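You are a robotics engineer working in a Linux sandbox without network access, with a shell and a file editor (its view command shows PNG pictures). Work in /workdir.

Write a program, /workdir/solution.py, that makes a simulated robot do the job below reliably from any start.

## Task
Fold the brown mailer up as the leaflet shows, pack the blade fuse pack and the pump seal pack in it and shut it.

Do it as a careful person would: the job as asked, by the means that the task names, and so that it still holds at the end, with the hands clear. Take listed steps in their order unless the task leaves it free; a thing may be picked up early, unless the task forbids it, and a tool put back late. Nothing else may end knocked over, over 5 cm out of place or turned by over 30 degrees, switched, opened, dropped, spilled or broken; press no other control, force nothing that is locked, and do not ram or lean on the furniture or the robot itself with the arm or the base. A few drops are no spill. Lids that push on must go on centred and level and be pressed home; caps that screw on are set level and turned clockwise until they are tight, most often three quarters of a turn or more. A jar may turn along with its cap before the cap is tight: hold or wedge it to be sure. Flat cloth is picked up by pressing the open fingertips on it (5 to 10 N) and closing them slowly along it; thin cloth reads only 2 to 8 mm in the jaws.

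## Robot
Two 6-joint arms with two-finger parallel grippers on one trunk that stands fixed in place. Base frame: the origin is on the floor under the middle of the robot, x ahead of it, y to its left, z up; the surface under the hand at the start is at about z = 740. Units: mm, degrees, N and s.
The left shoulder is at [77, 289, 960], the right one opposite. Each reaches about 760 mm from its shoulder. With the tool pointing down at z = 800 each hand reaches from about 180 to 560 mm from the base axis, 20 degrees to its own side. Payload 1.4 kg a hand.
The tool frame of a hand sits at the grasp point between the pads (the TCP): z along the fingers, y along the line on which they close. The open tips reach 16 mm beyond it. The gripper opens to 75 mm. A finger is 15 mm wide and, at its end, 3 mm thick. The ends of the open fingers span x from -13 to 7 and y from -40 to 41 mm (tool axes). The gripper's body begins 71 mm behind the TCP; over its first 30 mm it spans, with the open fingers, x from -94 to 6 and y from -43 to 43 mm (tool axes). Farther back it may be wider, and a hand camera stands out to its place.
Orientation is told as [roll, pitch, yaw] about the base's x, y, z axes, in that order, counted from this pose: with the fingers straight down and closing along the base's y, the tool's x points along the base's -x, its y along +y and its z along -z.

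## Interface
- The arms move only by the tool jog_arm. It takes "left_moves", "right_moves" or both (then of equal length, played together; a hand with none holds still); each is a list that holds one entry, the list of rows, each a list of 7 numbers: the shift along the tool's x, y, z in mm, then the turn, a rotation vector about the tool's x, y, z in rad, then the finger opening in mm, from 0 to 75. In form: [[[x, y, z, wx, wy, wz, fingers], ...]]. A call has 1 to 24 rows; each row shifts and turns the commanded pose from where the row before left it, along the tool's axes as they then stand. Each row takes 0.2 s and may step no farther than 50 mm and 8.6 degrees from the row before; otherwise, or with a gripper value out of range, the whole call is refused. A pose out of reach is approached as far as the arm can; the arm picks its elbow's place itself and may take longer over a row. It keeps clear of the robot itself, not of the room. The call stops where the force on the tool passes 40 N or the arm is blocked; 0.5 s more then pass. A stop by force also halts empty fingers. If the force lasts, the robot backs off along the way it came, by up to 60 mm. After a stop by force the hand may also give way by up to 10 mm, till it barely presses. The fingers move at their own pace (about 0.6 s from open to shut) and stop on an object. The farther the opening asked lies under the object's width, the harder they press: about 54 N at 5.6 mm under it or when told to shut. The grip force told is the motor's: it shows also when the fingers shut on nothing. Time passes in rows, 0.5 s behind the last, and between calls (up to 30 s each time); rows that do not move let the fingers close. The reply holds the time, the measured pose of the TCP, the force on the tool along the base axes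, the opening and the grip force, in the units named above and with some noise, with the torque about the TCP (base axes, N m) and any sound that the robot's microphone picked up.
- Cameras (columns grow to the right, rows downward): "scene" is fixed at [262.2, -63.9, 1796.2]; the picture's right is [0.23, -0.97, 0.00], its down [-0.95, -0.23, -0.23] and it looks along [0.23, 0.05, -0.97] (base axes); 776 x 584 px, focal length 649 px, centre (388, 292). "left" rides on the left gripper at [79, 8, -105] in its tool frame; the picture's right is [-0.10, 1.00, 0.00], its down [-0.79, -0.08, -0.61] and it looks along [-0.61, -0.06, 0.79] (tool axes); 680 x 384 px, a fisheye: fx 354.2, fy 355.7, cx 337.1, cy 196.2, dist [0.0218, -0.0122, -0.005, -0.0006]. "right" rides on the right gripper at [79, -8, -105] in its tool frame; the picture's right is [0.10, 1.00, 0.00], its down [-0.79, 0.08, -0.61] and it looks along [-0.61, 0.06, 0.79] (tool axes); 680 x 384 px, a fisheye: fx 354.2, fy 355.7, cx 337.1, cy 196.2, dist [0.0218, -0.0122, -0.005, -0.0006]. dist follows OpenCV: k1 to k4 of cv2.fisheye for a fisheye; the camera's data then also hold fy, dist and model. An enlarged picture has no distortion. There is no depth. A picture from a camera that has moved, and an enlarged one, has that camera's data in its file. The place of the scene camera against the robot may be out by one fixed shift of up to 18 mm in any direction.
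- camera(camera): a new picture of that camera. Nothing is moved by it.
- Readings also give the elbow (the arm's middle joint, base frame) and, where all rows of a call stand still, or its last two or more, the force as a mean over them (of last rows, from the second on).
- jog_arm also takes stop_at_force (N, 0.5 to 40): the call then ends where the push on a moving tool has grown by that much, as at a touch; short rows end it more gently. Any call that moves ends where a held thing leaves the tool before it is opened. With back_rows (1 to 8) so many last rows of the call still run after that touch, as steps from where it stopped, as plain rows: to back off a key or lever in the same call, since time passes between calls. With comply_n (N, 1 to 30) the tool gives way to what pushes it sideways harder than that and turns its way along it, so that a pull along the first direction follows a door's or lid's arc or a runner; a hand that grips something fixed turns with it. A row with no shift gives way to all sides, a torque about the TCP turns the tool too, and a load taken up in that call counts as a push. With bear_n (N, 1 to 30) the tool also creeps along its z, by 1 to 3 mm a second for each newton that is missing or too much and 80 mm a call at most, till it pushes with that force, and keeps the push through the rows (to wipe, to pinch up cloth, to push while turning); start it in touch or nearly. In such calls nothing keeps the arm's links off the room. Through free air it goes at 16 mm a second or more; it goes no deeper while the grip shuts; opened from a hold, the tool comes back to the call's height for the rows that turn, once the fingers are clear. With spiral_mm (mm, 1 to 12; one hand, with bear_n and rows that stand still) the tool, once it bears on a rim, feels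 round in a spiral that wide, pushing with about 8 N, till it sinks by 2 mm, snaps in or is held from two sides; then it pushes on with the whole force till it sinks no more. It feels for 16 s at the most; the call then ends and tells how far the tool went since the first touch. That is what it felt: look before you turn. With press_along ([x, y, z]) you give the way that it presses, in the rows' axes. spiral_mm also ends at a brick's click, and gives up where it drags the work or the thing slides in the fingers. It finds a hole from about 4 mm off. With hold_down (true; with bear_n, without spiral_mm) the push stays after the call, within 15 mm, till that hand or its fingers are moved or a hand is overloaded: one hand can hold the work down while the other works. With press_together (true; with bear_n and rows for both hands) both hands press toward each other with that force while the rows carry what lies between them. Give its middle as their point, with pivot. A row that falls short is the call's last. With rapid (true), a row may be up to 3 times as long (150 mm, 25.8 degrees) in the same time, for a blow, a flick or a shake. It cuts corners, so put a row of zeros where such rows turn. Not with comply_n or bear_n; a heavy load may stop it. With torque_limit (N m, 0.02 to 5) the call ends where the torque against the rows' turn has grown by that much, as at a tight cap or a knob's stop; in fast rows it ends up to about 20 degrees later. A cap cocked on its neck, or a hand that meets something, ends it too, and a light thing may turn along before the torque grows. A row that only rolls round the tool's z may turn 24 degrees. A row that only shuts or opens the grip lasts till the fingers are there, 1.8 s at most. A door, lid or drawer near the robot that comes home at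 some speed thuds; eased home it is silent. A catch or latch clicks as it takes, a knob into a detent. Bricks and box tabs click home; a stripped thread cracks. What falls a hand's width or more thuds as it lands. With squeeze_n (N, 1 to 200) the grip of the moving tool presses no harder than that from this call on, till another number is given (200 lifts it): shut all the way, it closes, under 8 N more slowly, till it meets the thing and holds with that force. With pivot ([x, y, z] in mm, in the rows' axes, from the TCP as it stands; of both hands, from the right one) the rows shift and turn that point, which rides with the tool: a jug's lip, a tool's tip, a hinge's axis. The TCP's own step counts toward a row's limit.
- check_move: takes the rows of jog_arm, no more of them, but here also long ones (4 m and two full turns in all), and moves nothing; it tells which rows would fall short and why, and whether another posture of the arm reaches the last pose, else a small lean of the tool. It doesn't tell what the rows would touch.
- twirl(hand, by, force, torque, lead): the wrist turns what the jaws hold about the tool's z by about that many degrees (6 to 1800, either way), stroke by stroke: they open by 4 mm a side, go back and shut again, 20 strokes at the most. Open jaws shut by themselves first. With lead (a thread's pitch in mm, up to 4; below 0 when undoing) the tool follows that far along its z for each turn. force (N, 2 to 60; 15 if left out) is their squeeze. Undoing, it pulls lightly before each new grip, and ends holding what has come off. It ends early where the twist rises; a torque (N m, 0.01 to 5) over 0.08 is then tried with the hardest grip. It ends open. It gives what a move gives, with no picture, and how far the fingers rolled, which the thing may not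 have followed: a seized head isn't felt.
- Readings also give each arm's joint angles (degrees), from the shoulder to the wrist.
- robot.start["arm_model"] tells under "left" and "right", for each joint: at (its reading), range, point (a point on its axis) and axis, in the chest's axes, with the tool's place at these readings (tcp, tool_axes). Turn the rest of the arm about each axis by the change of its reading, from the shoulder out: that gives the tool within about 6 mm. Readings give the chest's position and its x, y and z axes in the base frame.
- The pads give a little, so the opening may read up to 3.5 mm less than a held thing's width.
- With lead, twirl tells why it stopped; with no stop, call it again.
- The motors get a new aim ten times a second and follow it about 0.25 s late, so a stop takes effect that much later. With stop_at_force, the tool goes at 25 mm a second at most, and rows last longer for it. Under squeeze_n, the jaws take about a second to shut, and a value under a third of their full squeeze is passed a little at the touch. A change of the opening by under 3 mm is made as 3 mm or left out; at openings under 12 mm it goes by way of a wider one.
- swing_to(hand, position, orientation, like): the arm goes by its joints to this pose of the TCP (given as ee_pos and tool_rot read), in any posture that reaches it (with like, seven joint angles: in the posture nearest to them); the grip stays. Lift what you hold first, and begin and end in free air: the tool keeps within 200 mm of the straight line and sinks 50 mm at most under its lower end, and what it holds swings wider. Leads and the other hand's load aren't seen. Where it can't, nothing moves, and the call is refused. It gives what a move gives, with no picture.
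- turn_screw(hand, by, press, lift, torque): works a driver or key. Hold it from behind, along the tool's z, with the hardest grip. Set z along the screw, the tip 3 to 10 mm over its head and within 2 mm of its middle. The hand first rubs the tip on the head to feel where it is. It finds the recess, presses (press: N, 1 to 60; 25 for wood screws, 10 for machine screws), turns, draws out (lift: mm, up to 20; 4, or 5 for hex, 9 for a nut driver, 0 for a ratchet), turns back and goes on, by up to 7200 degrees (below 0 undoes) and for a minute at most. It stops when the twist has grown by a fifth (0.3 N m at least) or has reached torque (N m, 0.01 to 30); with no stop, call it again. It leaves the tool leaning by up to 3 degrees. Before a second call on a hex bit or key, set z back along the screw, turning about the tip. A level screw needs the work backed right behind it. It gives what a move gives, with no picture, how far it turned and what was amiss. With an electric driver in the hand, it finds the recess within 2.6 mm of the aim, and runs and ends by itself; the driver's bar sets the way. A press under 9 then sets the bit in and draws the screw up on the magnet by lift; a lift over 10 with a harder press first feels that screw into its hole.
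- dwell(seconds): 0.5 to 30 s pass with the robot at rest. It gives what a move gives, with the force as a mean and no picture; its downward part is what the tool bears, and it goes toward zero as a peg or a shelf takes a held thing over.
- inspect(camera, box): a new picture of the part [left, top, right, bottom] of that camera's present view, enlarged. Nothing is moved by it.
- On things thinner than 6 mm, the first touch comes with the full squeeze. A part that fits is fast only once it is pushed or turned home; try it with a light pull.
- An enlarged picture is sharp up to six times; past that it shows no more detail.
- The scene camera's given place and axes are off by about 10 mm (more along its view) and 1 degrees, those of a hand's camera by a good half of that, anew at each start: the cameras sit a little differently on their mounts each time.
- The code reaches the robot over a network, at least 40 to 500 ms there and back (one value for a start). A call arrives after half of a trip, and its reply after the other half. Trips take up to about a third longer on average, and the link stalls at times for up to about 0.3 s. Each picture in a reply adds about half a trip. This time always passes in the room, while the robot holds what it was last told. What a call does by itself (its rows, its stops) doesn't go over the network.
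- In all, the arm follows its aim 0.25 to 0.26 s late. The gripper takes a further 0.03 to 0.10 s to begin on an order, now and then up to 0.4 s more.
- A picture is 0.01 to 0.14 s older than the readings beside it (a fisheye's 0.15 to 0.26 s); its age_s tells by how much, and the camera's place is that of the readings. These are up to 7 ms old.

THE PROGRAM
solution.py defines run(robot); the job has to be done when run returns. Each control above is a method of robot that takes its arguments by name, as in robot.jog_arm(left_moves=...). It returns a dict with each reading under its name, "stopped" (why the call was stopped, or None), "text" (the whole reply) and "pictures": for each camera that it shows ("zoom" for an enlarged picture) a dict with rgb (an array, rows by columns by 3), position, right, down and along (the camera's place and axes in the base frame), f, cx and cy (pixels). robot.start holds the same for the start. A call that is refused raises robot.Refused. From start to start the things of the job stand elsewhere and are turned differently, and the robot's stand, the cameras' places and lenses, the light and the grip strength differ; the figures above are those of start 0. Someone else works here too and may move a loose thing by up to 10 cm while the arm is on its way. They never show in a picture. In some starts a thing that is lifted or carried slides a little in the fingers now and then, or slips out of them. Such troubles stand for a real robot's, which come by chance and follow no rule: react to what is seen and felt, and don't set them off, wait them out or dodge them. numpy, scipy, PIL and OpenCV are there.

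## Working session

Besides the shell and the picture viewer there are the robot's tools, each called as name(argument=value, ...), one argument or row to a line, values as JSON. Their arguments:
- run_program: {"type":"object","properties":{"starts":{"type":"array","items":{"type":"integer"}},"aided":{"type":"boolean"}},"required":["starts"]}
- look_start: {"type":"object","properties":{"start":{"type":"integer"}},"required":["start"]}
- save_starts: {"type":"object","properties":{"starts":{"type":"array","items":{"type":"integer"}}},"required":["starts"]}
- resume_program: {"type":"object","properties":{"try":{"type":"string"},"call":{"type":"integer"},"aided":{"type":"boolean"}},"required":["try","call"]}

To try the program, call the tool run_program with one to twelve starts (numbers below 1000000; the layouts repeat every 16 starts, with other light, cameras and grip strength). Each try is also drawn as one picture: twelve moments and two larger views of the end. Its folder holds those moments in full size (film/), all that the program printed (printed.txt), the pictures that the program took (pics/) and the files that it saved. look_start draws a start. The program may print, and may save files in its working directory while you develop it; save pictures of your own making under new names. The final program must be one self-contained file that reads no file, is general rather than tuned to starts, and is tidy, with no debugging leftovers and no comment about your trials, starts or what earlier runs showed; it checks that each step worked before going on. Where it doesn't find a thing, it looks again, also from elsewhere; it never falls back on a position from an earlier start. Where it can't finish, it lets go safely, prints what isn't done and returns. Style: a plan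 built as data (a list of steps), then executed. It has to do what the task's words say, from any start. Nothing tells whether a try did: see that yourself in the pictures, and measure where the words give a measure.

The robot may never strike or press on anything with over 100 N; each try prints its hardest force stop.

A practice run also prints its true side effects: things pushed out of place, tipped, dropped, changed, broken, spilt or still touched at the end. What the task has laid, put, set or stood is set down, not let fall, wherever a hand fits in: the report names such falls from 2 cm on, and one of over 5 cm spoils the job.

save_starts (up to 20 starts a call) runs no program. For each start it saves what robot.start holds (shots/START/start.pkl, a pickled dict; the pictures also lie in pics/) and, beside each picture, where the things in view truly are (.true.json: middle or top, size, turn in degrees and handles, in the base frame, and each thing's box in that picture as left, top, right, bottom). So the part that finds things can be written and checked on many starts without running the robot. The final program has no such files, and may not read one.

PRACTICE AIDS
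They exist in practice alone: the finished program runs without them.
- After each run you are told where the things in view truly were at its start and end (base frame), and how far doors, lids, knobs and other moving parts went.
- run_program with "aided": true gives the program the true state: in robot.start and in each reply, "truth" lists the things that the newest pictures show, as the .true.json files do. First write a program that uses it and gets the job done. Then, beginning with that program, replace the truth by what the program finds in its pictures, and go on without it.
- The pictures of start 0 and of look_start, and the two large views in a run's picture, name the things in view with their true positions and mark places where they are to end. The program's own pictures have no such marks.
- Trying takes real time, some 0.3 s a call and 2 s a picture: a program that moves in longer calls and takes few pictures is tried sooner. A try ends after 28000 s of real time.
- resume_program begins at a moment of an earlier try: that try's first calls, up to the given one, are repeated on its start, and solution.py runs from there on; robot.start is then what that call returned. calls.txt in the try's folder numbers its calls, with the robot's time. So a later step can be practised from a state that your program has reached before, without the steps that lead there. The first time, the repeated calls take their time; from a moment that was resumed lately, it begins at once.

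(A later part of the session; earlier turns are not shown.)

```bash
cd /workdir; cat dev/p1_geom.py dev/p2_arm.py dev/p3_mailer.py
```

```text
"""Fold a flat mailer into a box, pack two small packs in it and shut it, with two soft arms.

Work is planned in the mailer's frame: u along the box to the right, v toward the lid, w up, from the
middle of its floor. Moves are written for the right hand and mirrored for the left one.
"""
import re

import cv2
import numpy as np
from scipy.optimize import least_squares
from scipy.spatial.transform import Rotation

TABLE = 740.0
UP = np.array([0.0, 0.0, 1.0])
SIDE = {'left': -1, 'right': 1}
OTHER = {'left': 'right', 'right': 'left'}


class Failed(Exception):
    """A step did not work."""


# ---------------------------------------------------------------- geometry

def vec(*parts):
    return np.array(parts, float)


def unit(v):
    return np.asarray(v, float) / np.linalg.norm(v)


def rot(v):
    return Rotation.from_rotvec(v).as_matrix()


def rotvec(R):
    return Rotation.from_matrix(R).as_rotvec()


def rotz(degrees):
    return rot(UP * np.radians(degrees))


def cos(degrees):
    return np.cos(np.radians(degrees))


def sin(degrees):
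    return np.sin(np.radians(degrees))


def attitude(side, roll, out=0.0, forward=0.0, over=0.0):
    """Tool axes in the mailer's frame. The tool points down; at roll 0 it closes along u with its camera
    toward the robot, at roll 90 along v with its camera outward. It then leans outward and toward the robot,
    and last is turned over toward the robot about u."""
    down = np.array([[0.0, -1, 0], [-1, 0, 0], [0, 0, -1]])
    R = rot(np.radians([over, 0, 0])) @ rot(np.radians([forward, out, 0])) @ rotz(roll) @ down
    return np.diag([side, 1, 1]) @ R @ np.diag([1, side, 1])


# ---------------------------------------------------------------- the arms

LIMITS = np.array([[-148, 173], [-88, 118], [2, 175], [-88, 88], [2, 178], [-118, 118]], float)
UPPER_ARM, FOREARM, WRIST_LINK, ELBOW_BEND = 264.0, 252.2, 74.0, np.radians(13.75)
WRIST = vec(-44, 0, -166)
STIFFNESS = np.radians([80, 80, 80, 10, 10, 10])    # N m per degree
FRICTION = vec(0.33, 1.25, 0.85, 0.9, 0.65, 0.6)    # degrees by which a moving joint trails its command
DROOP = vec(0, -0.08, -0.2, 0.05, 0, 0)
SAG = vec(0, 0.06, 0.1, 0.25, 0.3, 0)               # degrees per N m that the readings do not show
SLACK = vec(0.2, 0.04, 0, 0.02, 0.08, 0.07)
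ROW_TIME = 0.2
CHEST = 170, 875                                    # the robot's chest fills what is behind this x and under this z
HULL = np.array([(0, 0, 16)] + [(x, y, z) for x, half, z in ((6, 60, -50), (-94, 45, -60), (100, 22, -98), (100, 22, -125),
                                                             (-44, 35, -170)) for y in (-half, half)], float)


def forward_kinematics(side, q):
    """TCP, tool axes, and each joint's axis and a point on it."""
    q1, q2, q3, q4, q5, q6 = np.radians(q)
    out = vec(np.cos(q1), side * np.sin(q1), 0)
    across = vec(-out[1], out[0], 0)

    def way(a):
        return out * np.sin(a) + UP * np.cos(a)

    foot = vec(60, -300 * side, 960)
    shoulder = foot + 20 * out
    elbow = shoulder + UPPER_ARM * way(q2)
    knuckle = elbow + FOREARM * way(q2 + q3 - ELBOW_BEND)
    link, normal = way(q2 + q3 + q4), way(q2 + q3 + q4 - np.pi / 2)
    wrist = knuckle + WRIST_LINK * link
    z = link * np.sin(q5) + side * across * np.cos(q5)
    x = -normal * np.cos(q6) - side * np.cross(z, normal) * np.sin(q6)
    R = np.c_[x, np.cross(z, x), z]
    axes = np.array([side * UP, across, across, across, -side * normal, side * z])
    return wrist - R @ WRIST, R, axes, np.array([foot, shoulder, elbow, knuckle, wrist, wrist])


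def inverse_kinematics(side, p, R):
    """Joint angles, and their least margin to a limit in degrees (below zero: out of reach)."""
    v = p + R @ WRIST - vec(60, -300 * side, 960)
    out = unit([v[0], v[1], 0])
    z = R[:, 2]
    a = np.arctan2(z @ out, z[2]) % (2 * np.pi)
    link, normal = out * np.sin(a) + UP * np.cos(a), UP * np.sin(a) - out * np.cos(a)
    q5 = np.arctan2(z @ link, side * z @ np.cross(UP, out))
    q6 = np.arctan2(-side * R[:, 0] @ np.cross(z, normal), -R[:, 0] @ normal)
    w = v - 20 * out - WRIST_LINK * link
    reach = np.hypot(w @ out, w[2])
    bend = np.arccos(np.clip((reach ** 2 - UPPER_ARM ** 2 - FOREARM ** 2) / (2 * UPPER_ARM * FOREARM), -1, 1))
    q2 = np.arctan2(w @ out, w[2]) % (2 * np.pi)
    q2 -= np.arctan2(FOREARM * np.sin(bend), UPPER_ARM + FOREARM * np.cos(bend))
    q3 = bend + ELBOW_BEND
    q = np.degrees([side * np.arctan2(v[1], v[0]), q2, q3, a - q2 - q3, q5, q6])
    return q, min((q - LIMITS[:, 0]).min(), (LIMITS[:, 1] - q).min(), (505 - reach) / 2)


def levers(side, q, point):
    """Joint torques in N m for each newton along the base's axes at a point of the tool."""
    p, R, axes, origins = forward_kinematics(side, q)
    return np.cross(axes, (p + R @ point - origins) / 1000)


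def weight_torques(side, q):
    p, R, axes, at = forward_kinematics(side, q)
    masses = ((1.2, (at[1] + at[2]) / 2, 2), (1.0, (at[2] + at[3]) / 2, 3), (0.45, at[3], 3), (0.4, at[4], 4),
              (0.75, p + R @ vec(-44, 0, -90), 6))
    torques = np.zeros(6)
    for mass, centre, joints in masses:
        torques[:joints] -= 9.81 * mass * np.cross(axes, (centre - at) / 1000)[:joints, 2]
    return torques


class Aim:
    """Where a fingertip is to be in the base frame, and the force it is to exert there.
    finger: -1 or 1 for the tip on that side of the tool's y, 0 for the middle between the tips."""

    def __init__(self, tip, R, gap, finger=0, push=(0, 0, 0), pace=150.0):
        self.tip, self.R, self.gap, self.finger, self.pace = np.array(tip, float), R, gap, finger, pace
        self.push = np.array(push, float)

    @property
    def point(self):
        return vec(1, self.finger * self.gap / 2, 16)

    @property
    def tcp(self):
        return self.tip - self.R @ self.point

    def margin(self, side):
        """How freely the arm takes this pose: below zero it meets a joint's limit or the robot's chest."""
        hull = self.tcp + HULL @ self.R.T
        clear = np.maximum(hull[:, 0] - CHEST[0], hull[:, 2] - CHEST[1]).min()
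        q, slack = inverse_kinematics(side, self.tcp, self.R)
        return min(slack, q[4] - 12, clear / 3)

    def by_finger(self, finger):
        shift = self.R[:, 1] * (finger - self.finger) * self.gap / 2
        return Aim(self.tip + shift, self.R, self.gap, finger, self.push, self.pace)

    def rows_to(self, goal):
        start = self.by_finger(goal.finger)
        step = goal.pace * ROW_TIME
        turn = np.linalg.norm(rotvec(start.R.T @ goal.R))
        load = np.linalg.norm((goal.push - start.push) * vec(1, 1, 0.3))
        return int(np.ceil(max(1, np.linalg.norm(goal.tip - start.tip) / step, turn / min(0.13, step / 70), load / 1.2,
                               abs(goal.gap - start.gap) / 20 * abs(goal.finger))))

    def toward(self, goal, rows):
        start = self.by_finger(goal.finger)
        turn = rotvec(start.R.T @ goal.R)
        for t in np.arange(1, rows + 1) / rows:
            yield Aim(start.tip + t * (goal.tip - start.tip), start.R @ rot(t * turn),
                      start.gap + t * (goal.gap - start.gap), goal.finger,
                      start.push + t * (goal.push - start.push), goal.pace)


class Hand:
    """One arm, with what is known of the difference between its readings and its true pose."""

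    def __init__(self, name, reply):
        self.name, self.side = name, SIDE[name]
        self.offset, self.sag, self.slack, self.heading = np.zeros(6), SAG, SLACK, np.zeros(6)
        self.read(reply)
        self.opening = float(min(75, self.width))
        self.command, self.aim = self.reading, Aim(*self.reading, self.opening)
        self.aim = self.here()
        place, axes = camera_pose(reply['pictures'][name])
        p, R = self.reading
        self.lens = self.mount = R.T @ (place - p), rot(rotvec(R.T @ axes))

    def read(self, reply):
        R = Rotation.from_euler('xyz', reply[self.name + '_tool_rot'], degrees=True).as_matrix()
        self.reading = np.array(reply[self.name + '_ee_pos'], float), R @ np.diag([-1.0, 1, -1])
        self.q = inverse_kinematics(self.side, *self.reading)[0]
        self.width = reply[self.name + '_finger_gap']

    def flex(self, q, heading, load=0.0):
        return self.offset + self.sag * (weight_torques(self.side, q) - load) - self.slack * heading

    def joints(self):
        return self.q + self.flex(self.q, self.heading, levers(self.side, self.q, self.aim.point) @ self.aim.push)

    def pose(self):
        return forward_kinematics(self.side, self.joints())[:2]

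    def here(self, finger=0):
        p, R = self.pose()
        return Aim(p + R @ vec(1, 0, 16), R, self.opening).by_finger(finger)

    def camera(self):
        p, R = self.pose()
        return p + R @ self.lens[0], R @ self.lens[1]

    def balls(self, whole=True):
        """Rows of centre and radius of balls that cover the gripper; if whole, also its camera and the arm."""
        parts = [(x, y, -80, 34) for x in (-70, -20) for y in (-45, 0, 45)]
        for z, thick, back in ((11, 3, -9), (0, 5, -20), (-13, 9, -32), (-28, 16, -46), (-46, 26, -80)):
            parts += [(x, side * (self.width + thick) / 2, z, thick / 2 + 8) for side in (-1, 1)
                      for x in np.linspace(2, back + 4, 4)]
        if whole:
            parts += [(87, 0, -115, 30), (55, 0, -120, 18), (25, 0, -120, 18), (-44, 0, -125, 48), (0, 0, -190, 55)]
        parts, (p, R) = np.array(parts, float), self.pose()
        parts[:, :3] = p + parts[:, :3] @ R.T
        joints = forward_kinematics(self.side, self.q)[3]
        links = [(*point, 58) for a, b in zip(joints[1:4], joints[2:5]) for point in np.linspace(a, b, 7)]
        return np.r_[parts, links] if whole else parts

    def commands(self, aims):
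        """For each aim the pose to command: ahead of it by the joints' friction and by their give under its push."""
        before = inverse_kinematics(self.side, self.aim.tcp, self.aim.R)[0]
        load = levers(self.side, before, self.aim.point) @ self.aim.push
        heading, opening = self.heading, self.opening
        for k, aim in enumerate(aims):
            q = inverse_kinematics(self.side, aim.tcp, aim.R)[0]
            torque = levers(self.side, q, aim.point) @ aim.push
            travel = q - (before if k else self.joints())
            heading = np.where(np.abs(torque - load) > 0.03, np.sign(torque - load), heading)
            heading = np.where(np.abs(travel) > (0.015 if k else 0.12), np.sign(travel), heading)
            before, load = q, torque
            q = q - self.flex(q, heading, torque) + DROOP + FRICTION * heading + torque / STIFFNESS
            final = aims[-1].gap
            if abs(aim.gap - opening) >= 3 and (aim.gap == final or abs(aim.gap - final) >= 3):
                opening = float(aim.gap)
            yield forward_kinematics(self.side, q)[:2], aim, heading, opening


def jog_rows(start, goal, opening, count):
    (p0, R0), (p1, R1) = start, goal
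    shift, turn = R0.T @ (p1 - p0) / count, rotvec(R0.T @ R1) / count
    return [[*map(float, rot(-k * turn) @ shift), *map(float, turn), opening] for k in range(count)]


def jog_count(start, goal):
    (p0, R0), (p1, R1) = start, goal
    return int(np.ceil(max(np.linalg.norm(p1 - p0) / 48, np.linalg.norm(rotvec(R0.T @ R1)) / 0.145, 1)))


class Rig:
    """Both arms and the cameras."""

    def __init__(self, robot):
        self.robot = robot
        self.hands = {name: Hand(name, robot.start) for name in SIDE}
        self.clicks = 0

    def take(self, reply):
        for hand in self.hands.values():
            hand.read(reply)
        self.clicks += reply['text'].count('click')
        return reply

    def move(self, paths, carrying=False, **options):
        """Lead each hand through its list of aims, both in step. False if the robot stopped on the way."""
        aims = {name: [self.hands[name].aim] for name in paths}
        for k in range(max(map(len, paths.values()))):
            goals = {name: path[min(k, len(path) - 1)] for name, path in paths.items()}
            rows = max(aims[name][-1].rows_to(goal) for name, goal in goals.items())
            for name, goal in goals.items():
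                aims[name] += aims[name][-1].toward(goal, rows)
        steps = list(zip(*[self.hands[name].commands(aims[name][1:]) for name in paths]))
        hands = [self.hands[name] for name in paths]
        while steps:
            rows, sent = {hand.name: [] for hand in hands}, []
            while steps:
                count = max(jog_count(hand.command, step[0]) for hand, step in zip(hands, steps[0]))
                if len(sent) + count > 24:
                    break
                sent += [steps[0]] * count
                for hand, step in zip(hands, steps.pop(0)):
                    rows[hand.name] += jog_rows(hand.command, step[0], step[3], count)
                    hand.command, hand.aim, hand.heading, hand.opening = step
            reply = self.take(self.robot.jog_arm(**{name + '_moves': [r] for name, r in rows.items()}, **options))
            slipped = re.search(r'row (\d+).*held thing left', reply['text'])
            if reply['stopped'] or 'out of reach' in reply['text']:
                for hand in hands:
                    if reply['stopped'] or f'{hand.name} hand out of reach' in reply['text']:
                        self.restart(hand, reply)
                if carrying or not slipped:
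                    return False
                steps = sent[int(slipped.group(1)) - 1:] + steps
        return True

    def restart(self, hand, reply):
        """Make the commanded pose known again, after a move that did not run as commanded."""
        hand.command, hand.aim.push = hand.reading, np.zeros(3)
        try:
            self.take(self.robot.swing_to(hand=hand.name, position=reply[hand.name + '_ee_pos'],
                                          orientation=reply[hand.name + '_tool_rot'],
                                          like=reply[hand.name + '_joint angles']))
        except self.robot.Refused:
            pass
        hand.aim = hand.here()

    def grip(self, name, opening, squeeze=200):
        """Move the fingers alone; the width at which they come to rest."""
        hand = self.hands[name]
        hand.aim = hand.aim.by_finger(0)
        hand.opening = hand.aim.gap = float(opening)
        for _ in range(3):
            before = hand.width
            self.take(self.robot.jog_arm(**{name + '_moves': [[[0.0] * 6 + [hand.opening]] * 2]}, squeeze_n=squeeze))
            if abs(hand.width - before) < 1 or abs(hand.width - opening) < 3.5:
                break
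        return hand.width

    def wait(self, seconds):
        self.take(self.robot.dwell(seconds=seconds))

    def picture(self, camera, box=None):
        if box:
            return self.robot.inspect(camera=camera, box=box)['pictures']['zoom']
        return self.robot.camera(camera=camera)['pictures'][camera]



# ---------------------------------------------------------------- the mailer

CARD = 2.7


def mirrored(outline):
    return [(-u, v) for u, v in outline[::-1]]


def symmetric(half):
    return half + mirrored(half)


def lay_out_panels():
    """name: (parent, a point on the crease, the crease's axis, the outline when flat)."""
    ear = [(95, 59.6), (143.5, 59.6), (147.6, 63.8), (147.6, 101.3), (122.8, 115.5), (95, 117.4)]
    panels = {
        'floor': (None, None, None, symmetric([(98.3, -56.5), (98.3, 56.5)])),
        'front': ('floor', (0, -56.5), (-1, 0), symmetric(
            [(0, -108.7), (5.7, -110.2), (9.5, -114.2), (11.5, -119.5), (95.8, -119.5), (95.8, -56.5)])[:-1]),
        'back': ('floor', (0, 56.5), (1, 0), symmetric([(95.8, 56.5), (95.8, 120)])),
        'lid': ('back', (0, 119.6), (1, 0), symmetric([(87.8, 119.6), (87.8, 229.2)])),
        'tuck': ('lid', (0, 229.2), (1, 0), symmetric(
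            [(82.2, 229.2), (82.2, 263.6), (80.8, 270.5), (75.5, 278.4), (68.5, 282.9), (61.5, 284.4)])),
    }
    flaps = (
        ('front ear', 'front', 95, [(u, -v) for u, v in ear[::-1]]),
        ('back ear', 'back', 95, ear),
        ('wing', 'lid', 86.8, [(86.8, 121.8), (96.2, 123), (104, 126.2), (113.2, 132.5), (123, 142.2), (132.4, 154.2),
                               (140.8, 168), (140.8, 202.8), (86.8, 222.4)]),
        ('outer', 'floor', 98.3, [(98.3, -56.7), (104.5, -58.2), (162.3, -58.2), (162.3, 58.2), (104.5, 58.2),
                                  (98.3, 56.7)]),
        ('top', 'outer', 161.3, [(161.3, -54), (168.1, -54), (168.1, 54), (161.3, 54)]),
        ('inner', 'top', 168.1, [(168.1, -53.8), (229.7, -50.8), (229.7, -41), (232.6, -38.4), (232.6, -20.8),
                                 (229.7, -18), (229.7, 18), (232.6, 20.8), (232.6, 38.4), (229.7, 41), (229.7, 50.8),
                                 (168.1, 53.8)]),
    )
    for name, side in SIDE.items():
        for flap, parent, crease, outline in flaps:
            panels[f'{name} {flap}'] = (parent if parent in panels else f'{name} {parent}', (crease * side, 0),
                                        (0, -side), outline if side > 0 else mirrored(outline))
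    return panels


PANELS = lay_out_panels()


def panel_frames(angles):
    """For each panel the turn and shift that take it from the flat blank to where these crease angles put it."""
    frames = {'floor': (np.eye(3), np.zeros(3))}
    for name, (parent, point, axis, _) in PANELS.items():
        if parent:
            R, t = frames[parent]
            fold, crease = rot(np.radians(angles.get(name, 0)) * vec(*axis, 0)), vec(*point, CARD / 2)
            frames[name] = R @ fold, t + R @ (crease - fold @ crease)
    return frames


# ---------------------------------------------------------------- cameras

def camera_pose(picture):
    return np.array(picture['position'], float), np.c_[picture['right'], picture['down'], picture['along']]


def project(picture, points):
    """Pixels of points given in the camera's frame."""
    x, y, z = np.moveaxis(points, -1, 0)
    if picture.get('model') == 'fisheye':
        radius = np.hypot(x, y) + 1e-9
        angle = np.arctan2(radius, z)
        scale = angle * np.polyval([*picture['dist'][::-1], 1], np.minimum(angle, 1.3) ** 2) / radius
    else:
        scale = 1 / np.maximum(z, 1e-3)
    return np.stack([picture['cx'] + picture['f'] * x * scale,
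                     picture['cy'] + picture.get('fy', picture['f']) * y * scale], -1)
```

```bash
cd /workdir; cat dev/p4_vision.py dev/p4b_see.py dev/dbg.py
```

```text
# ---------------------------------------------------------------- seeing the flat blank

def flat_rim():
    """Points on the outline of the flat blank, and the outward direction at each."""
    outlines = [np.float32(panel[3]) for panel in PANELS.values()]
    points, normals = [], []
    for outline in outlines:
        for a, b in zip(outline, np.roll(outline, -1, 0)):
            length = np.linalg.norm(b - a)
            out, count = vec(b[1] - a[1], a[0] - b[0]) / length, int(np.ceil(length / 5))
            for t in (np.arange(count) + 0.5) / count if length > 4 else ():
                p = a + (b - a) * t
                if all(cv2.pointPolygonTest(other, tuple(map(float, p + out * d)), False) < 0
                       for other in outlines for d in (2, 5, 9)):
                    points.append([*p, CARD])
                    normals.append([*out, 0])
    return np.array(points), np.array(normals)


RIM, RIM_OUT = flat_rim()


def fit_flat(view, origin, M):
    """The camera's place and axes in the frame of the flat blank, fitted to its outline; None if that does not fit."""
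    picture, place, axes, clear = view.picture, M.T @ (view.place - origin), M.T @ view.axes, view.clear(origin + RIM @ M.T)
    image = cv2.GaussianBlur(picture['rgb'].astype('f'), (0, 0), 0.7)
    brown, light = image[..., 0] - image[..., 2], image.mean(2)
    for reach in (45, 30, 18, 10, 6, 4, 3):
        seen = project(picture, (RIM - place) @ axes)
        along = project(picture, (RIM + np.cross(UP, RIM_OUT) - place) @ axes) - seen
        out = np.c_[-along[:, 1], along[:, 0]] / np.linalg.norm(along, axis=1, keepdims=True)
        steps = np.arange(-reach - 5, reach + 5.1, 0.5)
        x, y = np.moveaxis((seen[:, None] + steps[:, None] * out[:, None]).astype('f'), -1, 0)
        colour, lit = cv2.remap(brown, x, y, 1, borderValue=np.nan), cv2.remap(light, x, y, 1) > 70
        drop = np.nan_to_num((colour[:, 8:-12] - colour[:, 12:-8]) * lit[:, 20:] * lit[:, :-20])
        steps = steps[10:-10]
        best = np.argmax(drop * (1 - 0.3 * np.abs(steps) / reach), 1)
        found = np.flatnonzero(clear & (drop[np.arange(len(best)), best] > 10) & (best > 0) & (best < len(steps) - 1))
        if len(found) < 30:
            return None
        a, b, c = (drop[found, best[found] + k] for k in (-1, 0, 1))
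        shift = steps[best[found]] + 0.25 * np.clip((a - c) / (a - 2 * b + c - 1e-6), -1, 1)
        edge = seen[found] + out[found] * shift[:, None]

        def misfit(z):
            moved = project(picture, (RIM[found] - place - z[:3]) @ rot(z[3:] / 150) @ axes)
            return np.r_[((moved - edge) * out[found]).sum(1), z * 0.01 * reach]

        fit = least_squares(misfit, np.zeros(6), loss='cauchy', f_scale=reach / 5)
        place, axes = place + fit.x[:3], rot(fit.x[3:] / 150) @ axes
    errors = np.abs(fit.fun[:-6])
    return (place, axes) if np.median(errors) < 0.45 and (errors < 1).sum() > 70 else None


def finger_tips(images, count):
    """Pixels of the fingertips: the tops of what is dark in all of these pictures."""
    left, top, zoom = 170, 90, 4
    light = np.max([image.mean(2) for image in images], 0)[top:230, left:520].astype('f')
    light = cv2.resize(cv2.GaussianBlur(light, (0, 0), 0.6), None, fx=zoom, fy=zoom, interpolation=cv2.INTER_CUBIC)
    level = cv2.threshold(np.clip(light, 0, 255).astype(np.uint8), 0, 255, cv2.THRESH_OTSU)[0]
    _, labels, stats, _ = cv2.connectedComponentsWithStats((light < level).astype(np.uint8))
    tips = []
    for label in 1 + np.argsort(-stats[1:, 4])[:count]:
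        y, x = np.nonzero(labels == label)
        end = (y >= y.min() + zoom) & (y <= y.min() + 3 * zoom)
        tips.append([(x[end].mean() + 0.5) / zoom - 0.5 + left, (y.min() + 0.5) / zoom - 0.5 + top])
    return np.array(sorted(tips))


def calibrate(hands, views, tips, origin, yaw):
    """Fit each arm's joint errors and camera mount, and the blank's pose, to views of the blank.
    views: for each hand a list of (joint angles, heading, camera place and axes in the blank's frame)."""
    corners = np.array([[6.5, -39, 16], [6.5, 39, 16], [6.5, 0, 16]])
    spread = np.r_[1, 1.5, 1.5, 2.5, 2, 3, [8] * 3, [0.5] * 3, 0.08, 0.12, 0.3, 0.5, 0.08]
    usual = np.array([np.r_[np.zeros(6), hand.mount[0], np.zeros(3), SAG[1:5], SLACK[0]] for hand in hands])
    tip = vec(1, 0, 16)

    def adopt(z):
        for hand, x in zip(hands, z[3:].reshape(len(hands), -1)):
            hand.offset, hand.lens = x[:6], (x[6:9], rot(np.radians(x[9:12])) @ hand.mount[1])
            hand.sag, hand.slack = np.r_[0, x[12:16], 0], np.r_[x[16], SLACK[1:]]

    def misfit(z):
        adopt(z)
        M, errors = rotz(z[2]), []
        for hand in hands:
            for q, heading, place, axes in views[hand.name]:
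                p, R = forward_kinematics(hand.side, q + hand.flex(q, heading))[:2]
                seen = M @ axes @ hand.lens[1].T
                errors += [p + R @ tip - vec(*z[:2], TABLE) - M @ place - seen @ (tip - hand.lens[0]),
                           3 * np.degrees(rotvec(R @ seen.T))]
        for hand in hands:
            picture, pixels = tips[hand.name]
            errors.append(2 * (project(picture, (corners - hand.lens[0]) @ hand.lens[1]) - pixels).ravel())
        return np.concatenate(errors + [(0.5 * (z[3:].reshape(usual.shape) - usual) / spread).ravel()])

    fit = least_squares(misfit, np.r_[origin[:2], yaw, usual.ravel()], loss='soft_l1', f_scale=1.5)
    adopt(fit.x)
    for hand in hands:
        hand.aim = hand.here()
    error = np.sqrt(np.mean(fit.fun[:6 * sum(map(len, views.values()))] ** 2))
    return vec(*fit.x[:2], TABLE), fit.x[2], error


# ---------------------------------------------------------------- seeing the mailer at any stage

NAMES = list(PANELS)
MOVES_WITH = np.eye(len(NAMES), dtype=bool)    # [a, b]: panel b swings on the crease of panel a
for _name in NAMES[1:]:
    MOVES_WITH[:, NAMES.index(_name)] |= MOVES_WITH[:, NAMES.index(PANELS[_name][0])]
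CHART = np.full((600, 600), -1, np.int32)      # the panel at each millimetre of the flat blank
for _name in NAMES:
    cv2.fillPoly(CHART, [np.int32(np.round(PANELS[_name][3])) + 300], NAMES.index(_name))


def panel_marks():
    """Rows of panel, point and direction along the outline for marks on each panel's edges; no direction on its face."""
    marks = [(CHART[v + 300, u + 300], u, v, CARD / 2, 0, 0, 0) for u in range(-228, 229, 12) for v in range(-113, 285, 12)
             if CHART[v + 300, u + 300] >= 0]
    for index, name in enumerate(NAMES):
        outline = np.array(PANELS[name][3], float)
        for a, b in zip(outline, np.roll(outline, -1, 0)):
            count = round(np.linalg.norm(b - a) / 5.5)
            marks += [(index, *(a + (b - a) * (k + 0.5) / count), CARD / 2, *unit(b - a), 0) for k in range(count)]
    marks = np.array(marks)
    return marks[:, 0].astype(int), marks[:, 1:4], marks[:, 4:]


MARK_PANEL, MARK_POINT, MARK_ALONG = panel_marks()
ON_EDGE = MARK_ALONG.any(1)


class Shape:
    """The mailer in the base frame: where it stands and how far each crease is folded."""

    def __init__(self, origin, yaw, angles):
        self.origin, self.yaw, self.angles = origin, yaw, angles
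        M, frames = rotz(yaw), panel_frames(angles)
        self.R = np.array([M @ frames[name][0] for name in NAMES])
        self.t = np.array([origin + M @ frames[name][1] for name in NAMES])
        self.points = np.einsum('nij,nj->ni', self.R[MARK_PANEL], MARK_POINT) + self.t[MARK_PANEL]

    def folded(self, name, angle):
        return Shape(self.origin, self.yaw, {**self.angles, name: angle})

    def cast(self, eye, points):
        """The first panel on the line of sight to each point (-1: none), and how far beyond the point it lies."""
        start = np.einsum('pji,pj->pi', self.R, eye - self.t)[:, None]
        rays = (points - eye) @ self.R
        reach = (CARD / 2 - start[..., 2]) / (rays[..., 2] + 1e-9)
        u, v = np.moveaxis(np.clip(start[..., :2] + reach[..., None] * rays[..., :2] + 300.5, 0, 599).astype(int), -1, 0)
        reach[(CHART[v, u] != np.arange(len(NAMES))[:, None]) | (reach < 0)] = np.inf
        first = reach.min(0)
        return np.where(first < np.inf, reach.argmin(0), -1), (first - 1) * np.linalg.norm(points - eye, axis=1)

    def motions(self, panels, points):
        """How these points move for each mm along x and y, each degree of yaw and each degree of every crease."""
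        columns = [np.broadcast_to(axis, points.shape) for axis in np.eye(3)[:2]]
        columns.append(np.radians(np.cross(UP, points - self.origin)))
        for k, name in enumerate(NAMES[1:], 1):
            crease, axis = self.R[k] @ vec(*PANELS[name][1], CARD / 2) + self.t[k], self.R[k] @ vec(*PANELS[name][2], 0)
            columns.append(np.radians(np.cross(axis, points - crease)) * MOVES_WITH[k, panels, None])
        return np.stack(columns, -1)


class View:
    """A picture, the true pose of its camera, and the balls that stand for the arms in it."""

    def __init__(self, picture, place, axes, balls):
        self.picture, self.place, self.axes, self.balls = picture, place, axes, balls
        rgb = cv2.GaussianBlur(picture['rgb'].astype('f'), (0, 0), 0.8) + 3
        pale = rgb[(rgb.min(2) > 0.75 * rgb.max(2)) & (rgb.max(2) > 80) & (rgb.max(2) < 250)]
        if len(pale) > 2000:
            rgb /= np.median(pale / pale.mean(1, keepdims=True), 0)
        self.hsv = cv2.cvtColor(rgb, cv2.COLOR_RGB2HSV)
        hue, saturation = self.hsv[..., 0], self.hsv[..., 1]
        self.card = np.clip((saturation - 0.16) / 0.2, 0, 1) * np.clip(np.minimum(hue - 12, 46 - hue) / 5, 0, 1)
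        self.light = np.log(rgb.mean(2))

    def sample(self, image, points):
        """The image's values where it shows these points; nan outside it."""
        pixels = project(self.picture, (points - self.place) @ self.axes).astype('f')
        rows = pixels.reshape(len(pixels), -1, 2)
        values = cv2.remap(image, rows[..., 0], rows[..., 1], cv2.INTER_LINEAR, borderValue=(np.nan,) * 3)
        return values.reshape(pixels.shape[:-1] + image.shape[2:])

    def clear(self, points):
        """Which points lie in the picture with no arm before them."""
        rays, centres = points - self.place, self.balls[:, :3] - self.place
        length = np.linalg.norm(rays, axis=-1, keepdims=True)
        along = rays / length @ centres.T
        hidden = ((centres ** 2).sum(1) - along ** 2 < self.balls[:, 3] ** 2) & (along > 0) & (along < length + 15)
        return ~hidden.any(-1) & np.isfinite(self.sample(self.light, points))

    def edges(self, shape, reach):
        """For each mark on an edge that should show: the mark, the direction across the edge, whether it is on the
        outline, and for each step across how well the picture shows an edge there (1: well)."""
        marks = np.flatnonzero(ON_EDGE)
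        points = shape.points[marks]
        along = np.einsum('nij,nj->ni', shape.R[MARK_PANEL[marks]], MARK_ALONG[marks])
        sight = (points - self.place) / np.linalg.norm(points - self.place, axis=1, keepdims=True)
        across = np.cross(along, sight)
        length = np.linalg.norm(across, axis=1, keepdims=True)
        across /= length + 1e-9
        normals = shape.R[:, :, 2]
        across *= np.sign((normals[MARK_PANEL[marks]] * sight).sum(1, keepdims=True))
        panel, beyond = (part.reshape(3, -1) for part in shape.cast(
            self.place, np.concatenate([points - 3 * across, points, points + 4 * across])))
        outline = panel[2] < 0
        step = np.abs((normals[panel[0]] * normals[panel[2]]).sum(1)) < 0.85
        with np.errstate(invalid='ignore'):
            step |= beyond[2] - beyond[0] > 25
        shown = (panel[0] == MARK_PANEL[marks]) & (beyond[1] > -5) & (outline | step) & (length[:, 0] > 0.35)
        shown[shown] = self.clear(points[shown])
        marks, points, along, across, outline = (part[shown] for part in (marks, points, along, across, outline))
        steps = np.arange(-reach - 1.5, reach + 1.6, 0.5)
        if not len(marks):
            return marks, across, outline, np.zeros((0, len(steps) - 6))
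        thick = np.abs((normals[MARK_PANEL[marks]] * across).sum(1)) * CARD / 2 * outline
        comb = (points[:, None, None] + across[:, None, None] * (thick[:, None] + steps)[:, :, None, None]
                + along[:, None, None] * vec(-2, 0, 2)[:, None])
        card, light = (self.sample(image, comb).mean(2) for image in (self.card, self.light))
        drop = (card[:, :-6] + card[:, 1:-5] + card[:, 2:-4] - card[:, 4:-2] - card[:, 5:-1] - card[:, 6:]) / 2
        change = np.abs(light[:, 1:-5] + light[:, 2:-4] - light[:, 4:-2] - light[:, 5:-1]) / 0.4
        return marks, across, outline, np.nan_to_num(np.where(outline[:, None], drop, change))

    def agreement(self, shape):
        """How much of the picture this shape explains."""
        strength, faces = self.edges(shape, 3)[3], np.flatnonzero(~ON_EDGE)
        points = shape.points[faces]
        sight = (points - self.place) / np.linalg.norm(points - self.place, axis=1, keepdims=True)
        area = np.abs((shape.R[MARK_PANEL[faces], :, 2] * sight).sum(1))
        area *= (shape.cast(self.place, points)[0] == MARK_PANEL[faces]) & self.clear(points)
        return (np.minimum(strength.max(1), 1) - 0.55).sum() + np.nansum(area * (2.5 * self.sample(self.card, points) - 2))


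def scan(views, shape, name, angles):
    """The shape with this crease at the one of these angles that suits the views best."""
    shapes = [shape.folded(name, angle) for angle in angles]
    return max(shapes, key=lambda trial: sum(view.agreement(trial) for view in views))


def refine(views, shape, play, reaches):
    """Fit the shape to the edges in the views; play tells by how many degrees each crease may be off.
    Also the share of its outline that the views bear out, and the count of marks that do."""
    spread = np.r_[15, 15, 6, [play.get(name, 0.01) for name in NAMES[1:]], [0.8] * 3 * len(views)]
    count, total = len(NAMES) + 2, np.zeros(len(spread))
    places = [view.place for view in views]
    for reach in reaches:
        rows, gaps, trust, outlines = [], [], [], []
        for k, view in enumerate(views):
            marks, across, outline, strength = view.edges(shape, reach)
            steps = np.arange(-reach, reach + 0.1, 0.5)
            best = np.argmax(np.where(outline[:, None], strength, np.sqrt(np.abs(strength))) * (1 - 0.3 * np.abs(steps) / reach), 1)
            row = np.zeros((len(marks), len(spread)))
            row[:, :count] = np.einsum('ni,nik->nk', across, shape.motions(MARK_PANEL[marks], shape.points[marks]))
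            row[:, count + 3 * k:count + 3 * k + 3] = -across
            rows.append(row)
            gaps.append(steps[best])
            trust.append((strength[np.arange(len(best)), best] > 0.5) * np.where(outline, 0.3, 0.08))
            outlines.append(outline)
        rows, gaps, trust, outlines = map(np.concatenate, (rows, gaps, trust, outlines))
< truncated lines 265-271 >
...e[3:])})
        for view, more in zip(views, change[count:].reshape(-1, 3)):
            view.place = view.place + more
    for view, place in zip(views, places):
        view.place = place
    good = ((trust > 0) & (np.abs(gaps - rows @ change) < 1.8) & outlines).sum()
    return shape, good / max(outlines.sum(), 1), good


# ---------------------------------------------------------------- searching the table

def table_grid(x, y, step, height=0.0):
    return np.stack(np.meshgrid(np.arange(*x, step), np.arange(*y, step), [TABLE + height], indexing='ij'), -1)[:, :, 0]


def search(views, shape, yaws):
    """Move the shape to the place, and the one of these yaws, at which it covers most of the card in view."""
    step, half = 5, 70
    grid = table_grid((-150, 1000), (-750, 750), step)
    scores = np.zeros((len(yaws), grid.shape[0] - 2 * half, grid.shape[1] - 2 * half))
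    for view in views:
        card = np.nan_to_num((2 * view.sample(view.card, grid) - 1) * view.clear(grid)).astype('f')
        for score, yaw in zip(scores, yaws):
            trial, stamp = Shape(shape.origin, yaw, shape.angles), np.zeros((2 * half + 1,) * 2, 'f')
            for R, t, panel in zip(trial.R, trial.t, PANELS.values()):
                rays = np.array(panel[3]) @ R[:, :2].T + t - view.place
                shadow = view.place + rays * (TABLE - view.place[2]) / np.minimum(rays[:, 2:], -20) - shape.origin
                cv2.fillPoly(stamp, [np.int32(np.round(shadow[:, 1::-1] / step + half))], 1)
            score += cv2.matchTemplate(card, stamp, cv2.TM_CCORR)
    turn, row, column = np.unravel_index(scores.argmax(), scores.shape)
    return Shape(grid[row + half, column + half], yaws[turn], shape.angles)


def table_front(views):
    """The x of the table's front edge: where the pale top begins."""
    grid, votes = table_grid((90, 420), (-440, 440), 2.0), 0
    for view in views:
        light = np.where(view.clear(grid) & (view.sample(view.hsv, grid)[..., 1] < 0.25), view.sample(view.light, grid), np.nan)
        rise = light[4:] - light[:-4]
        votes += np.nansum(np.clip(rise, 0, 0.5) * (light[4:] > np.nanmedian(light[-40:]) - 0.3), 1)
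    return grid[2 + np.argmax(np.convolve(votes, [1, 2, 3, 2, 1], 'same')), 0, 0]


PACKS = {'blade fuse pack': ((43, 70), (80, 48, 18)), 'pump seal pack': ((205, 240), (70, 52, 19))}    # hues, size


def pack_colour(view, name):
    (low, high), (hue, saturation, value) = PACKS[name][0], np.moveaxis(view.hsv, -1, 0)
    return ((hue > low) & (hue < high) & (saturation > 0.2) & (saturation * value > 16)).astype('f')


def find_pack(view, name, floor=0.0):
    """The middle of the pack's base and the heading of its long side, if the view shows the whole of it."""
    length, width, height = PACKS[name][1]
    grids = [table_grid((130, 700), (-700, 600), 1.5, floor + level) for level in (0, height)]
    hulls = []
    for grid in grids:
        mask = cv2.morphologyEx(np.uint8(view.sample(pack_colour(view, name), grid) > 0.5), cv2.MORPH_CLOSE, np.ones((7, 7)))
        contours = cv2.findContours(mask, cv2.RETR_EXTERNAL, cv2.CHAIN_APPROX_SIMPLE)[0]
        hulls.append([cv2.convexHull(contour).astype('f') * 1.5 for contour in contours if cv2.contourArea(contour) > 700])
    for base in hulls[0]:
        for top in hulls[1]:
            area, common = cv2.intersectConvexConvex(base, top)
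            if area > 0.75 * length * width:
                (y, x), sides, turn = cv2.minAreaRect(common)
                if np.abs(np.sort(sides) - (width, length)).max() < 8:
                    return grids[0][0, 0] + (x, y, 0), -turn + 90 * (sides[0] > sides[1])
    return None


# ======================= development only
import pickle, base64, sys
np.set_printoptions(precision=1, suppress=True, linewidth=200)
TN = {'front wall': 'front', 'back wall': 'back', 'tuck flap': 'tuck', 'lid': 'lid'}
for _n in SIDE:
    TN.update({f'{_n} front ear': f'{_n} front ear', f'{_n} back ear': f'{_n} back ear', f'{_n} outer wall': f'{_n} outer',
               f'{_n} wall top': f'{_n} top', f'{_n} inner wall': f'{_n} inner', f'{_n} lid wing': f'{_n} wing'})
def short(n): return {'front': 'F', 'back': 'B', 'lid': 'lid', 'tuck': 'tk'}.get(n) or (('e' + n.split()[1][0].upper()) if 'ear' in n else n.split()[1][0]) + n[0].upper()
class Spy:
    def __init__(s, robot, n=0):
        s._r, s.n, s.start, s.Refused, s.T, s.ang, s.seen = robot, n, robot.start, robot.Refused, {}, {}, []
        s.upd(robot.start)
    def upd(s, r):
        s.time = r.get('time', getattr(s, 'time', 0))
        if r.get('truth') is not None:
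            s.seen = []
            for t in r['truth']:
                s.T[t['name']] = t
                if 'now' in t and t['name'][13:] in TN: s.ang[TN[t['name'][13:]]] = t['now']; s.seen.append(TN[t['name'][13:]])
    def __getattr__(s, k):
        f = getattr(s._r, k)
        def g(**a):
            r = f(**a); s.n += 1; s.upd(r)
            if k != 'camera' and k != 'inspect' and not globals().get('FAKE'):
                for l in r['text'].split('\n'):
                    if l and not l.startswith(('time', 'left_', 'right_', 'chest', 'left joints', 'right joints', 'stops so far')): log(f'  >>#{s.n} ' + l[:170], not re.search('held thing|click', l))
            return r
        return g
def gripper_cloud(gap):
    P = []; L = []
    for z in (16, 12, 8, 4, 0, -5, -10, -15, -21, -28, -35, -42, -50, -56):
        t = np.interp(-z, [-16, 0, 15, 28, 42, 56], [2, 5, 9, 16, 26, 26]); x0 = np.interp(-z, [-16, 25, 40, 50], [-5, -43, -62, -94])
        for x in np.linspace(x0, 6.5, int((6.5 - x0) / 7) + 2):
            for s in (-1, 1):
                for y in (0, t): P.append([x, s * (gap / 2 + y), z]); L.append('tip' if z > -1 else 'finger')
    def box(x0, x1, y0, y1, z0, z1, name):
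        for x in np.linspace(x0, x1, int((x1 - x0) / 11) + 2):
            for y in np.linspace(y0, y1, int((y1 - y0) / 11) + 2):
                for z in np.linspace(z0, z1, int((z1 - z0) / 11) + 2):
                    if x in (x0, x1) or y in (y0, y1) or z in (z0, z1): P.append([x, y, z]); L.append(name)
    box(-94, 6, -43, 43, -85, -56, 'body'); box(77, 97, -12, 12, -125, -98, 'cam'); box(-15, 77, -5, 5, -127, -117, 'stalk')
    for z in np.linspace(-200, -85, 10):
        for a in np.arange(0, 360, 24): P.append([-44 + 31 * cos(a), 31 * sin(a), z]); L.append('wrist')
    return np.array(P), np.array(L)
_CL = {}
def cloud(aim):
    g = int(round(aim.gap / 3) * 3)
    if g not in _CL: _CL[g] = gripper_cloud(g)
    return aim.tcp + _CL[g][0] @ aim.R.T, _CL[g][1]
ARMS = 42; _JOB = []
def check_aims(rig, paths):
    from scipy.spatial import cKDTree
    worst = {}
    def note(k, v, txt):
        if k not in worst or v < worst[k][0]: worst[k] = (v, txt)
    def cmd(n, a):
        q = inverse_kinematics(SIDE[n], a.tcp, a.R)[0]; p, R = forward_kinematics(SIDE[n], q + levers(SIDE[n], q, a.point) @ a.push / STIFFNESS)[:2]
        return Aim(p + R @ vec(1, 0, 16), R, a.gap)
    for k in range(max(map(len, paths.values()))):
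        A = {n: (paths[n][min(k, len(paths[n]) - 1)] if n in paths else rig.hands[n].aim) for n in SIDE}
        for tag, B in (('', A), ('cmd', {n: cmd(n, a) for n, a in A.items()})):
            C = {n: cloud(a) for n, a in B.items()}
            for n in paths:
                a = B[n]; q, m = inverse_kinematics(SIDE[n], a.tcp, a.R); P, L = C[n]
                if m < 3 or not 12 < q[4] < 165: note(n + ' ik', m, f'{tag} wp{k} q={q}')
                h = np.maximum(P[:, 0] - 163, P[:, 2] - 865); i = h.argmin()
                if h[i] < 6: note(n + ' chest', h[i], f'{tag} wp{k} {L[i]}')
                h = np.where(L == 'tip', 99, P[:, 2] - TABLE - (L != 'finger') * 4); i = h.argmin()
                if h[i] < 1 and not tag: note(n + ' table', h[i], f'wp{k} {L[i]}')
            d, j = cKDTree(C['left'][0]).query(C['right'][0]); d = d - 22 * (np.isin(C['right'][1], ('cam', 'stalk')) | np.isin(C['left'][1][j], ('cam', 'stalk'))); i = d.argmin()
            if d[i] < 14: note('hands', d[i], f"{tag} wp{k} R {C['right'][1][i]} L {C['left'][1][j[i]]}")
            if not tag and _JOB and globals().get('FAKE'):
                for n in paths:
                    a = B[n]; ax, at = forward_kinematics(SIDE[n], inverse_kinematics(SIDE[n], a.tcp, a.R)[0])[2:]; o = -SIDE[n] * ax[4]; e1 = ax[3]; e2 = np.cross(o, e1)
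                    mot = np.array([at[4] + o * d + r * (cos(t) * e1 + sin(t) * e2) for d in (35, 55, 78, 100) for t in range(0, 360, 20) for r in (16, 33)])
                    keep = ~np.isin(C[n][1], ('tip', 'finger')); P = np.r_[C[n][0][keep], mot]; L = np.r_[C[n][1][keep], ['motor'] * len(mot)]; sh = _JOB[0].shape
                    for j, name in enumerate(NAMES):
                        Q = (P - sh.t[j]) @ sh.R[j]; near = np.flatnonzero(np.abs(Q[:, 2] - 1.35) < 14)
                        for i in near:
                            e = max(0, -cv2.pointPolygonTest(np.float32(PANELS[name][3]), (float(Q[i, 0]), float(Q[i, 1])), True)); d = np.hypot(e, Q[i, 2] - 1.35) - 1.35
                            if d < 10: note(f'{n} {L[i]} vs {name}', d, f'wp{k}')
                    if mot[:, 2].min() < TABLE + 25: note(n + ' motor table', mot[:, 2].min() - TABLE, f'wp{k}')
            K = {}
            for n, a in B.items():
                ax, at = forward_kinematics(SIDE[n], inverse_kinematics(SIDE[n], a.tcp, a.R)[0])[2:]; o = -SIDE[n] * ax[4]
                K[n] = np.r_[np.linspace(at[2], at[3], 14), np.linspace(at[3], at[4], 4), np.linspace(at[4], at[4] + 80 * o, 5), np.linspace(at[3], at[4] + 80 * o, 5)]
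            d = min(cKDTree(K['left']).query(K['right'])[0].min() - 76, *(cKDTree(K[n]).query(C[OTHER[n]][0])[0].min() - 38 for n in SIDE))
            if d < ARMS: note('arms', d, f'{tag} wp{k}')
    for k, (v, txt) in worst.items(): log(f'  !! {sys._getframe(4).f_code.co_name}:{sys._getframe(4).f_lineno} {k} {v:.0f} {txt}', globals().get('FAKE'))
_move = Rig.move
def _checked(s, paths, **o):
    check_aims(s, paths); return _move(s, paths, **o)
Rig.move = _checked

class Enough(Exception): pass
def save(J, k):
    S = J.rig.robot; d = {a: v for a, v in J.__dict__.items() if a != 'rig'}; d['shape'] = (J.shape.origin, J.shape.yaw, J.shape.angles)
    pickle.dump(dict(job=d, n=S.n, T=S.T, ang=S.ang, k=k, scene0={**S.start['pictures']['scene'], 'rgb': S.start['pictures']['scene']['rgb'].shape},
                     hands={n: {**h.__dict__, 'aim': h.aim.__dict__} for n, h in J.rig.hands.items()}), open(f'ck_{k:02d}.pkl', 'wb'))
def restore(robot):
    d = pickle.loads(base64.b64decode(STATE)); J = Job.__new__(Job); J.__dict__.update(d['job']); J.shape = Shape(*J.shape)
    J.rig = Rig.__new__(Rig); J.rig.clicks = 0; J.__dict__.setdefault('locked', set()); S = J.rig.robot = Spy(robot, d['n']); J.rig.hands = {}
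    S.T = {**d['T'], **S.T}; S.ang = {**d['ang'], **S.ang}; S.start = {'pictures': {'scene': {**d['scene0'], 'rgb': np.zeros(d['scene0']['rgb'], 'u1')}}}
    for n, v in d['hands'].items():
        h = J.rig.hands[n] = Hand.__new__(Hand); h.__dict__.update(v); h.aim = Aim(**v['aim'])
    return J, d['k']
_VIEWS = []; _SEEN = set(); _FIT = [0, 0]; _LAST = {}
_view = Bench.view
def view(J, camera, enlarged=False):
    v = _view(J, camera, enlarged); _VIEWS.append((camera, v)); _SEEN.update(J.rig.robot.seen); del _VIEWS[:-5]; return v
Bench.view = view
_refine = refine
def refine(*a):
    r = _refine(*a); _FIT[:] = r[1:]; return r
def pack_view(c, v): return dict(cam=c, png=cv2.imencode('.png', v.picture['rgb'])[1], meta={k: x for k, x in v.picture.items() if k != 'rgb'}, place=v.place, axes=v.axes, balls=v.balls)
_measure = Bench.measure
def measure(J, cameras, expected):
    if globals().get('FAKE'):
        J.shape = Shape(J.shape.origin, J.shape.yaw, {**J.shape.angles, **expected}); return True
    S = J.rig.robot; del _VIEWS[:]; _SEEN.clear(); b = J.shape; ok = _measure(J, cameras, expected); s = J.shape; m = S.T.get('brown mailer')
    pickle.dump(dict(views=[pack_view(*v) for v in _VIEWS], before=(b.origin, b.yaw, b.angles), after=(s.origin, s.yaw, s.angles), expected=expected, ok=ok, ang=dict(S.ang), seen=set(_SEEN), T=dict(S.T)), open(f'see_{S.n:04d}.pkl', 'wb'))
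    out = ''
    for n in NAMES[1:]:
        t = S.ang.get(n) if n in _SEEN else None; a = s.angles[n]
        if n in expected or abs(a - _LAST.get(n, 0)) > 4 or t is not None and abs(t - a) > 5: out += f' {short(n)}={a:.0f}' + (f'({t:.0f})' if t is not None and abs(t - a) > 2 else ''); _LAST[n] = a
    line = f"{'' if ok else 'BAD '}{s.origin[0]:.0f},{s.origin[1]:.0f},{s.yaw:.0f}" + (f" d{s.origin[0] - m['centre'][0]:.0f},{s.origin[1] - m['centre'][1]:.0f},{s.yaw - m['yaw']:.0f}" + (f" tilt{m['tilt']}" if m['tilt'] else '') if m else '') + f' q{_FIT[0]:.2f}/{_FIT[1]}' + out
    log(f'   #{S.n} {line}', not ok); _ROW.append(out.strip()); return ok
Bench.measure = measure
_ROW = []
def log(line, loud=False):
    open('log.txt', 'a').write(line + '\n')
    if loud or LOUD: print(line)
_calibrate = calibrate
def calibrate(hands, views, *a):
    r = _calibrate(hands, views, *a); log(f'   cal {[len(v) for v in views.values()]} {r[2]:.2f}'); return r
_run = Bench.run
def traced(J, paths, **o):
    r = _checked(J, paths, **o); f = sys._getframe(1)
    while f.f_code.co_name in ('run', 'follow', 'carry'): f = f.f_back
    job = f.f_locals.get('self'); S = J.robot; out = ''
    if isinstance(job, Bench):
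        for n in paths:
            w = job.way(n); out += f' {n[0]}{w.tip().round()} e{(w.tip() - w.local(w.hand.aim)).round()} p{w.flip * (w.M.T @ w.hand.aim.push)} g{w.hand.width:.0f}'.replace('. ', ' ').replace('.]', ']').replace('  ', ' ').replace('[ ', '[')
    ch = ' '.join(f'{short(n)}={a:.0f}' for n, a in S.ang.items() if abs(a - _TR.get(n, 0)) > 1.5); _TR.update({n: a for n, a in S.ang.items() if abs(a - _TR.get(n, 0)) > 1.5}); m = S.T.get('brown mailer')
    open('log.txt', 'a').write(f"      .{S.n} {f.f_code.co_name}{'' if r else ' STOP'}{out} | {ch} | {'%.0f %.0f %.0f' % (*m['centre'][:2], m['yaw']) if m else ''}{' tilt%s' % m['tilt'] if m and m['tilt'] else ''}\n"); return r
_TR = {}
Rig.move = traced
def run(robot):
    J, first = restore(robot) if STATE else (Job(Spy(robot)), 0); S = J.rig.robot; summary = []; _JOB.append(J)
    for k, step in enumerate(PLAN):
        if k < first: continue
        if k >= LAST: break
        save(J, k); log(f'{k} {step[0]} call {S.n} t={S.time:.0f}'); count = [0]; del _ROW[:]
        def act(*a): count[0] += 1; return step[1](*a)
        try: perform(J, (step[0], act, *step[2:]))
        except (Failed, robot.Refused) as e:
            log(f'FAILED {k} {step[0]} call {S.n}: {e} | {_ROW[-4:]}', True); break
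        finally:
            if count[0]: summary.append(f'{k}' + '+' * (count[0] - 1))
    else: k += 1; J.finish()
    save(J, k) if k >= LAST else None
    print('steps', *summary, 'DONE' if k == len(PLAN) else '', f't={S.time:.0f}')
```

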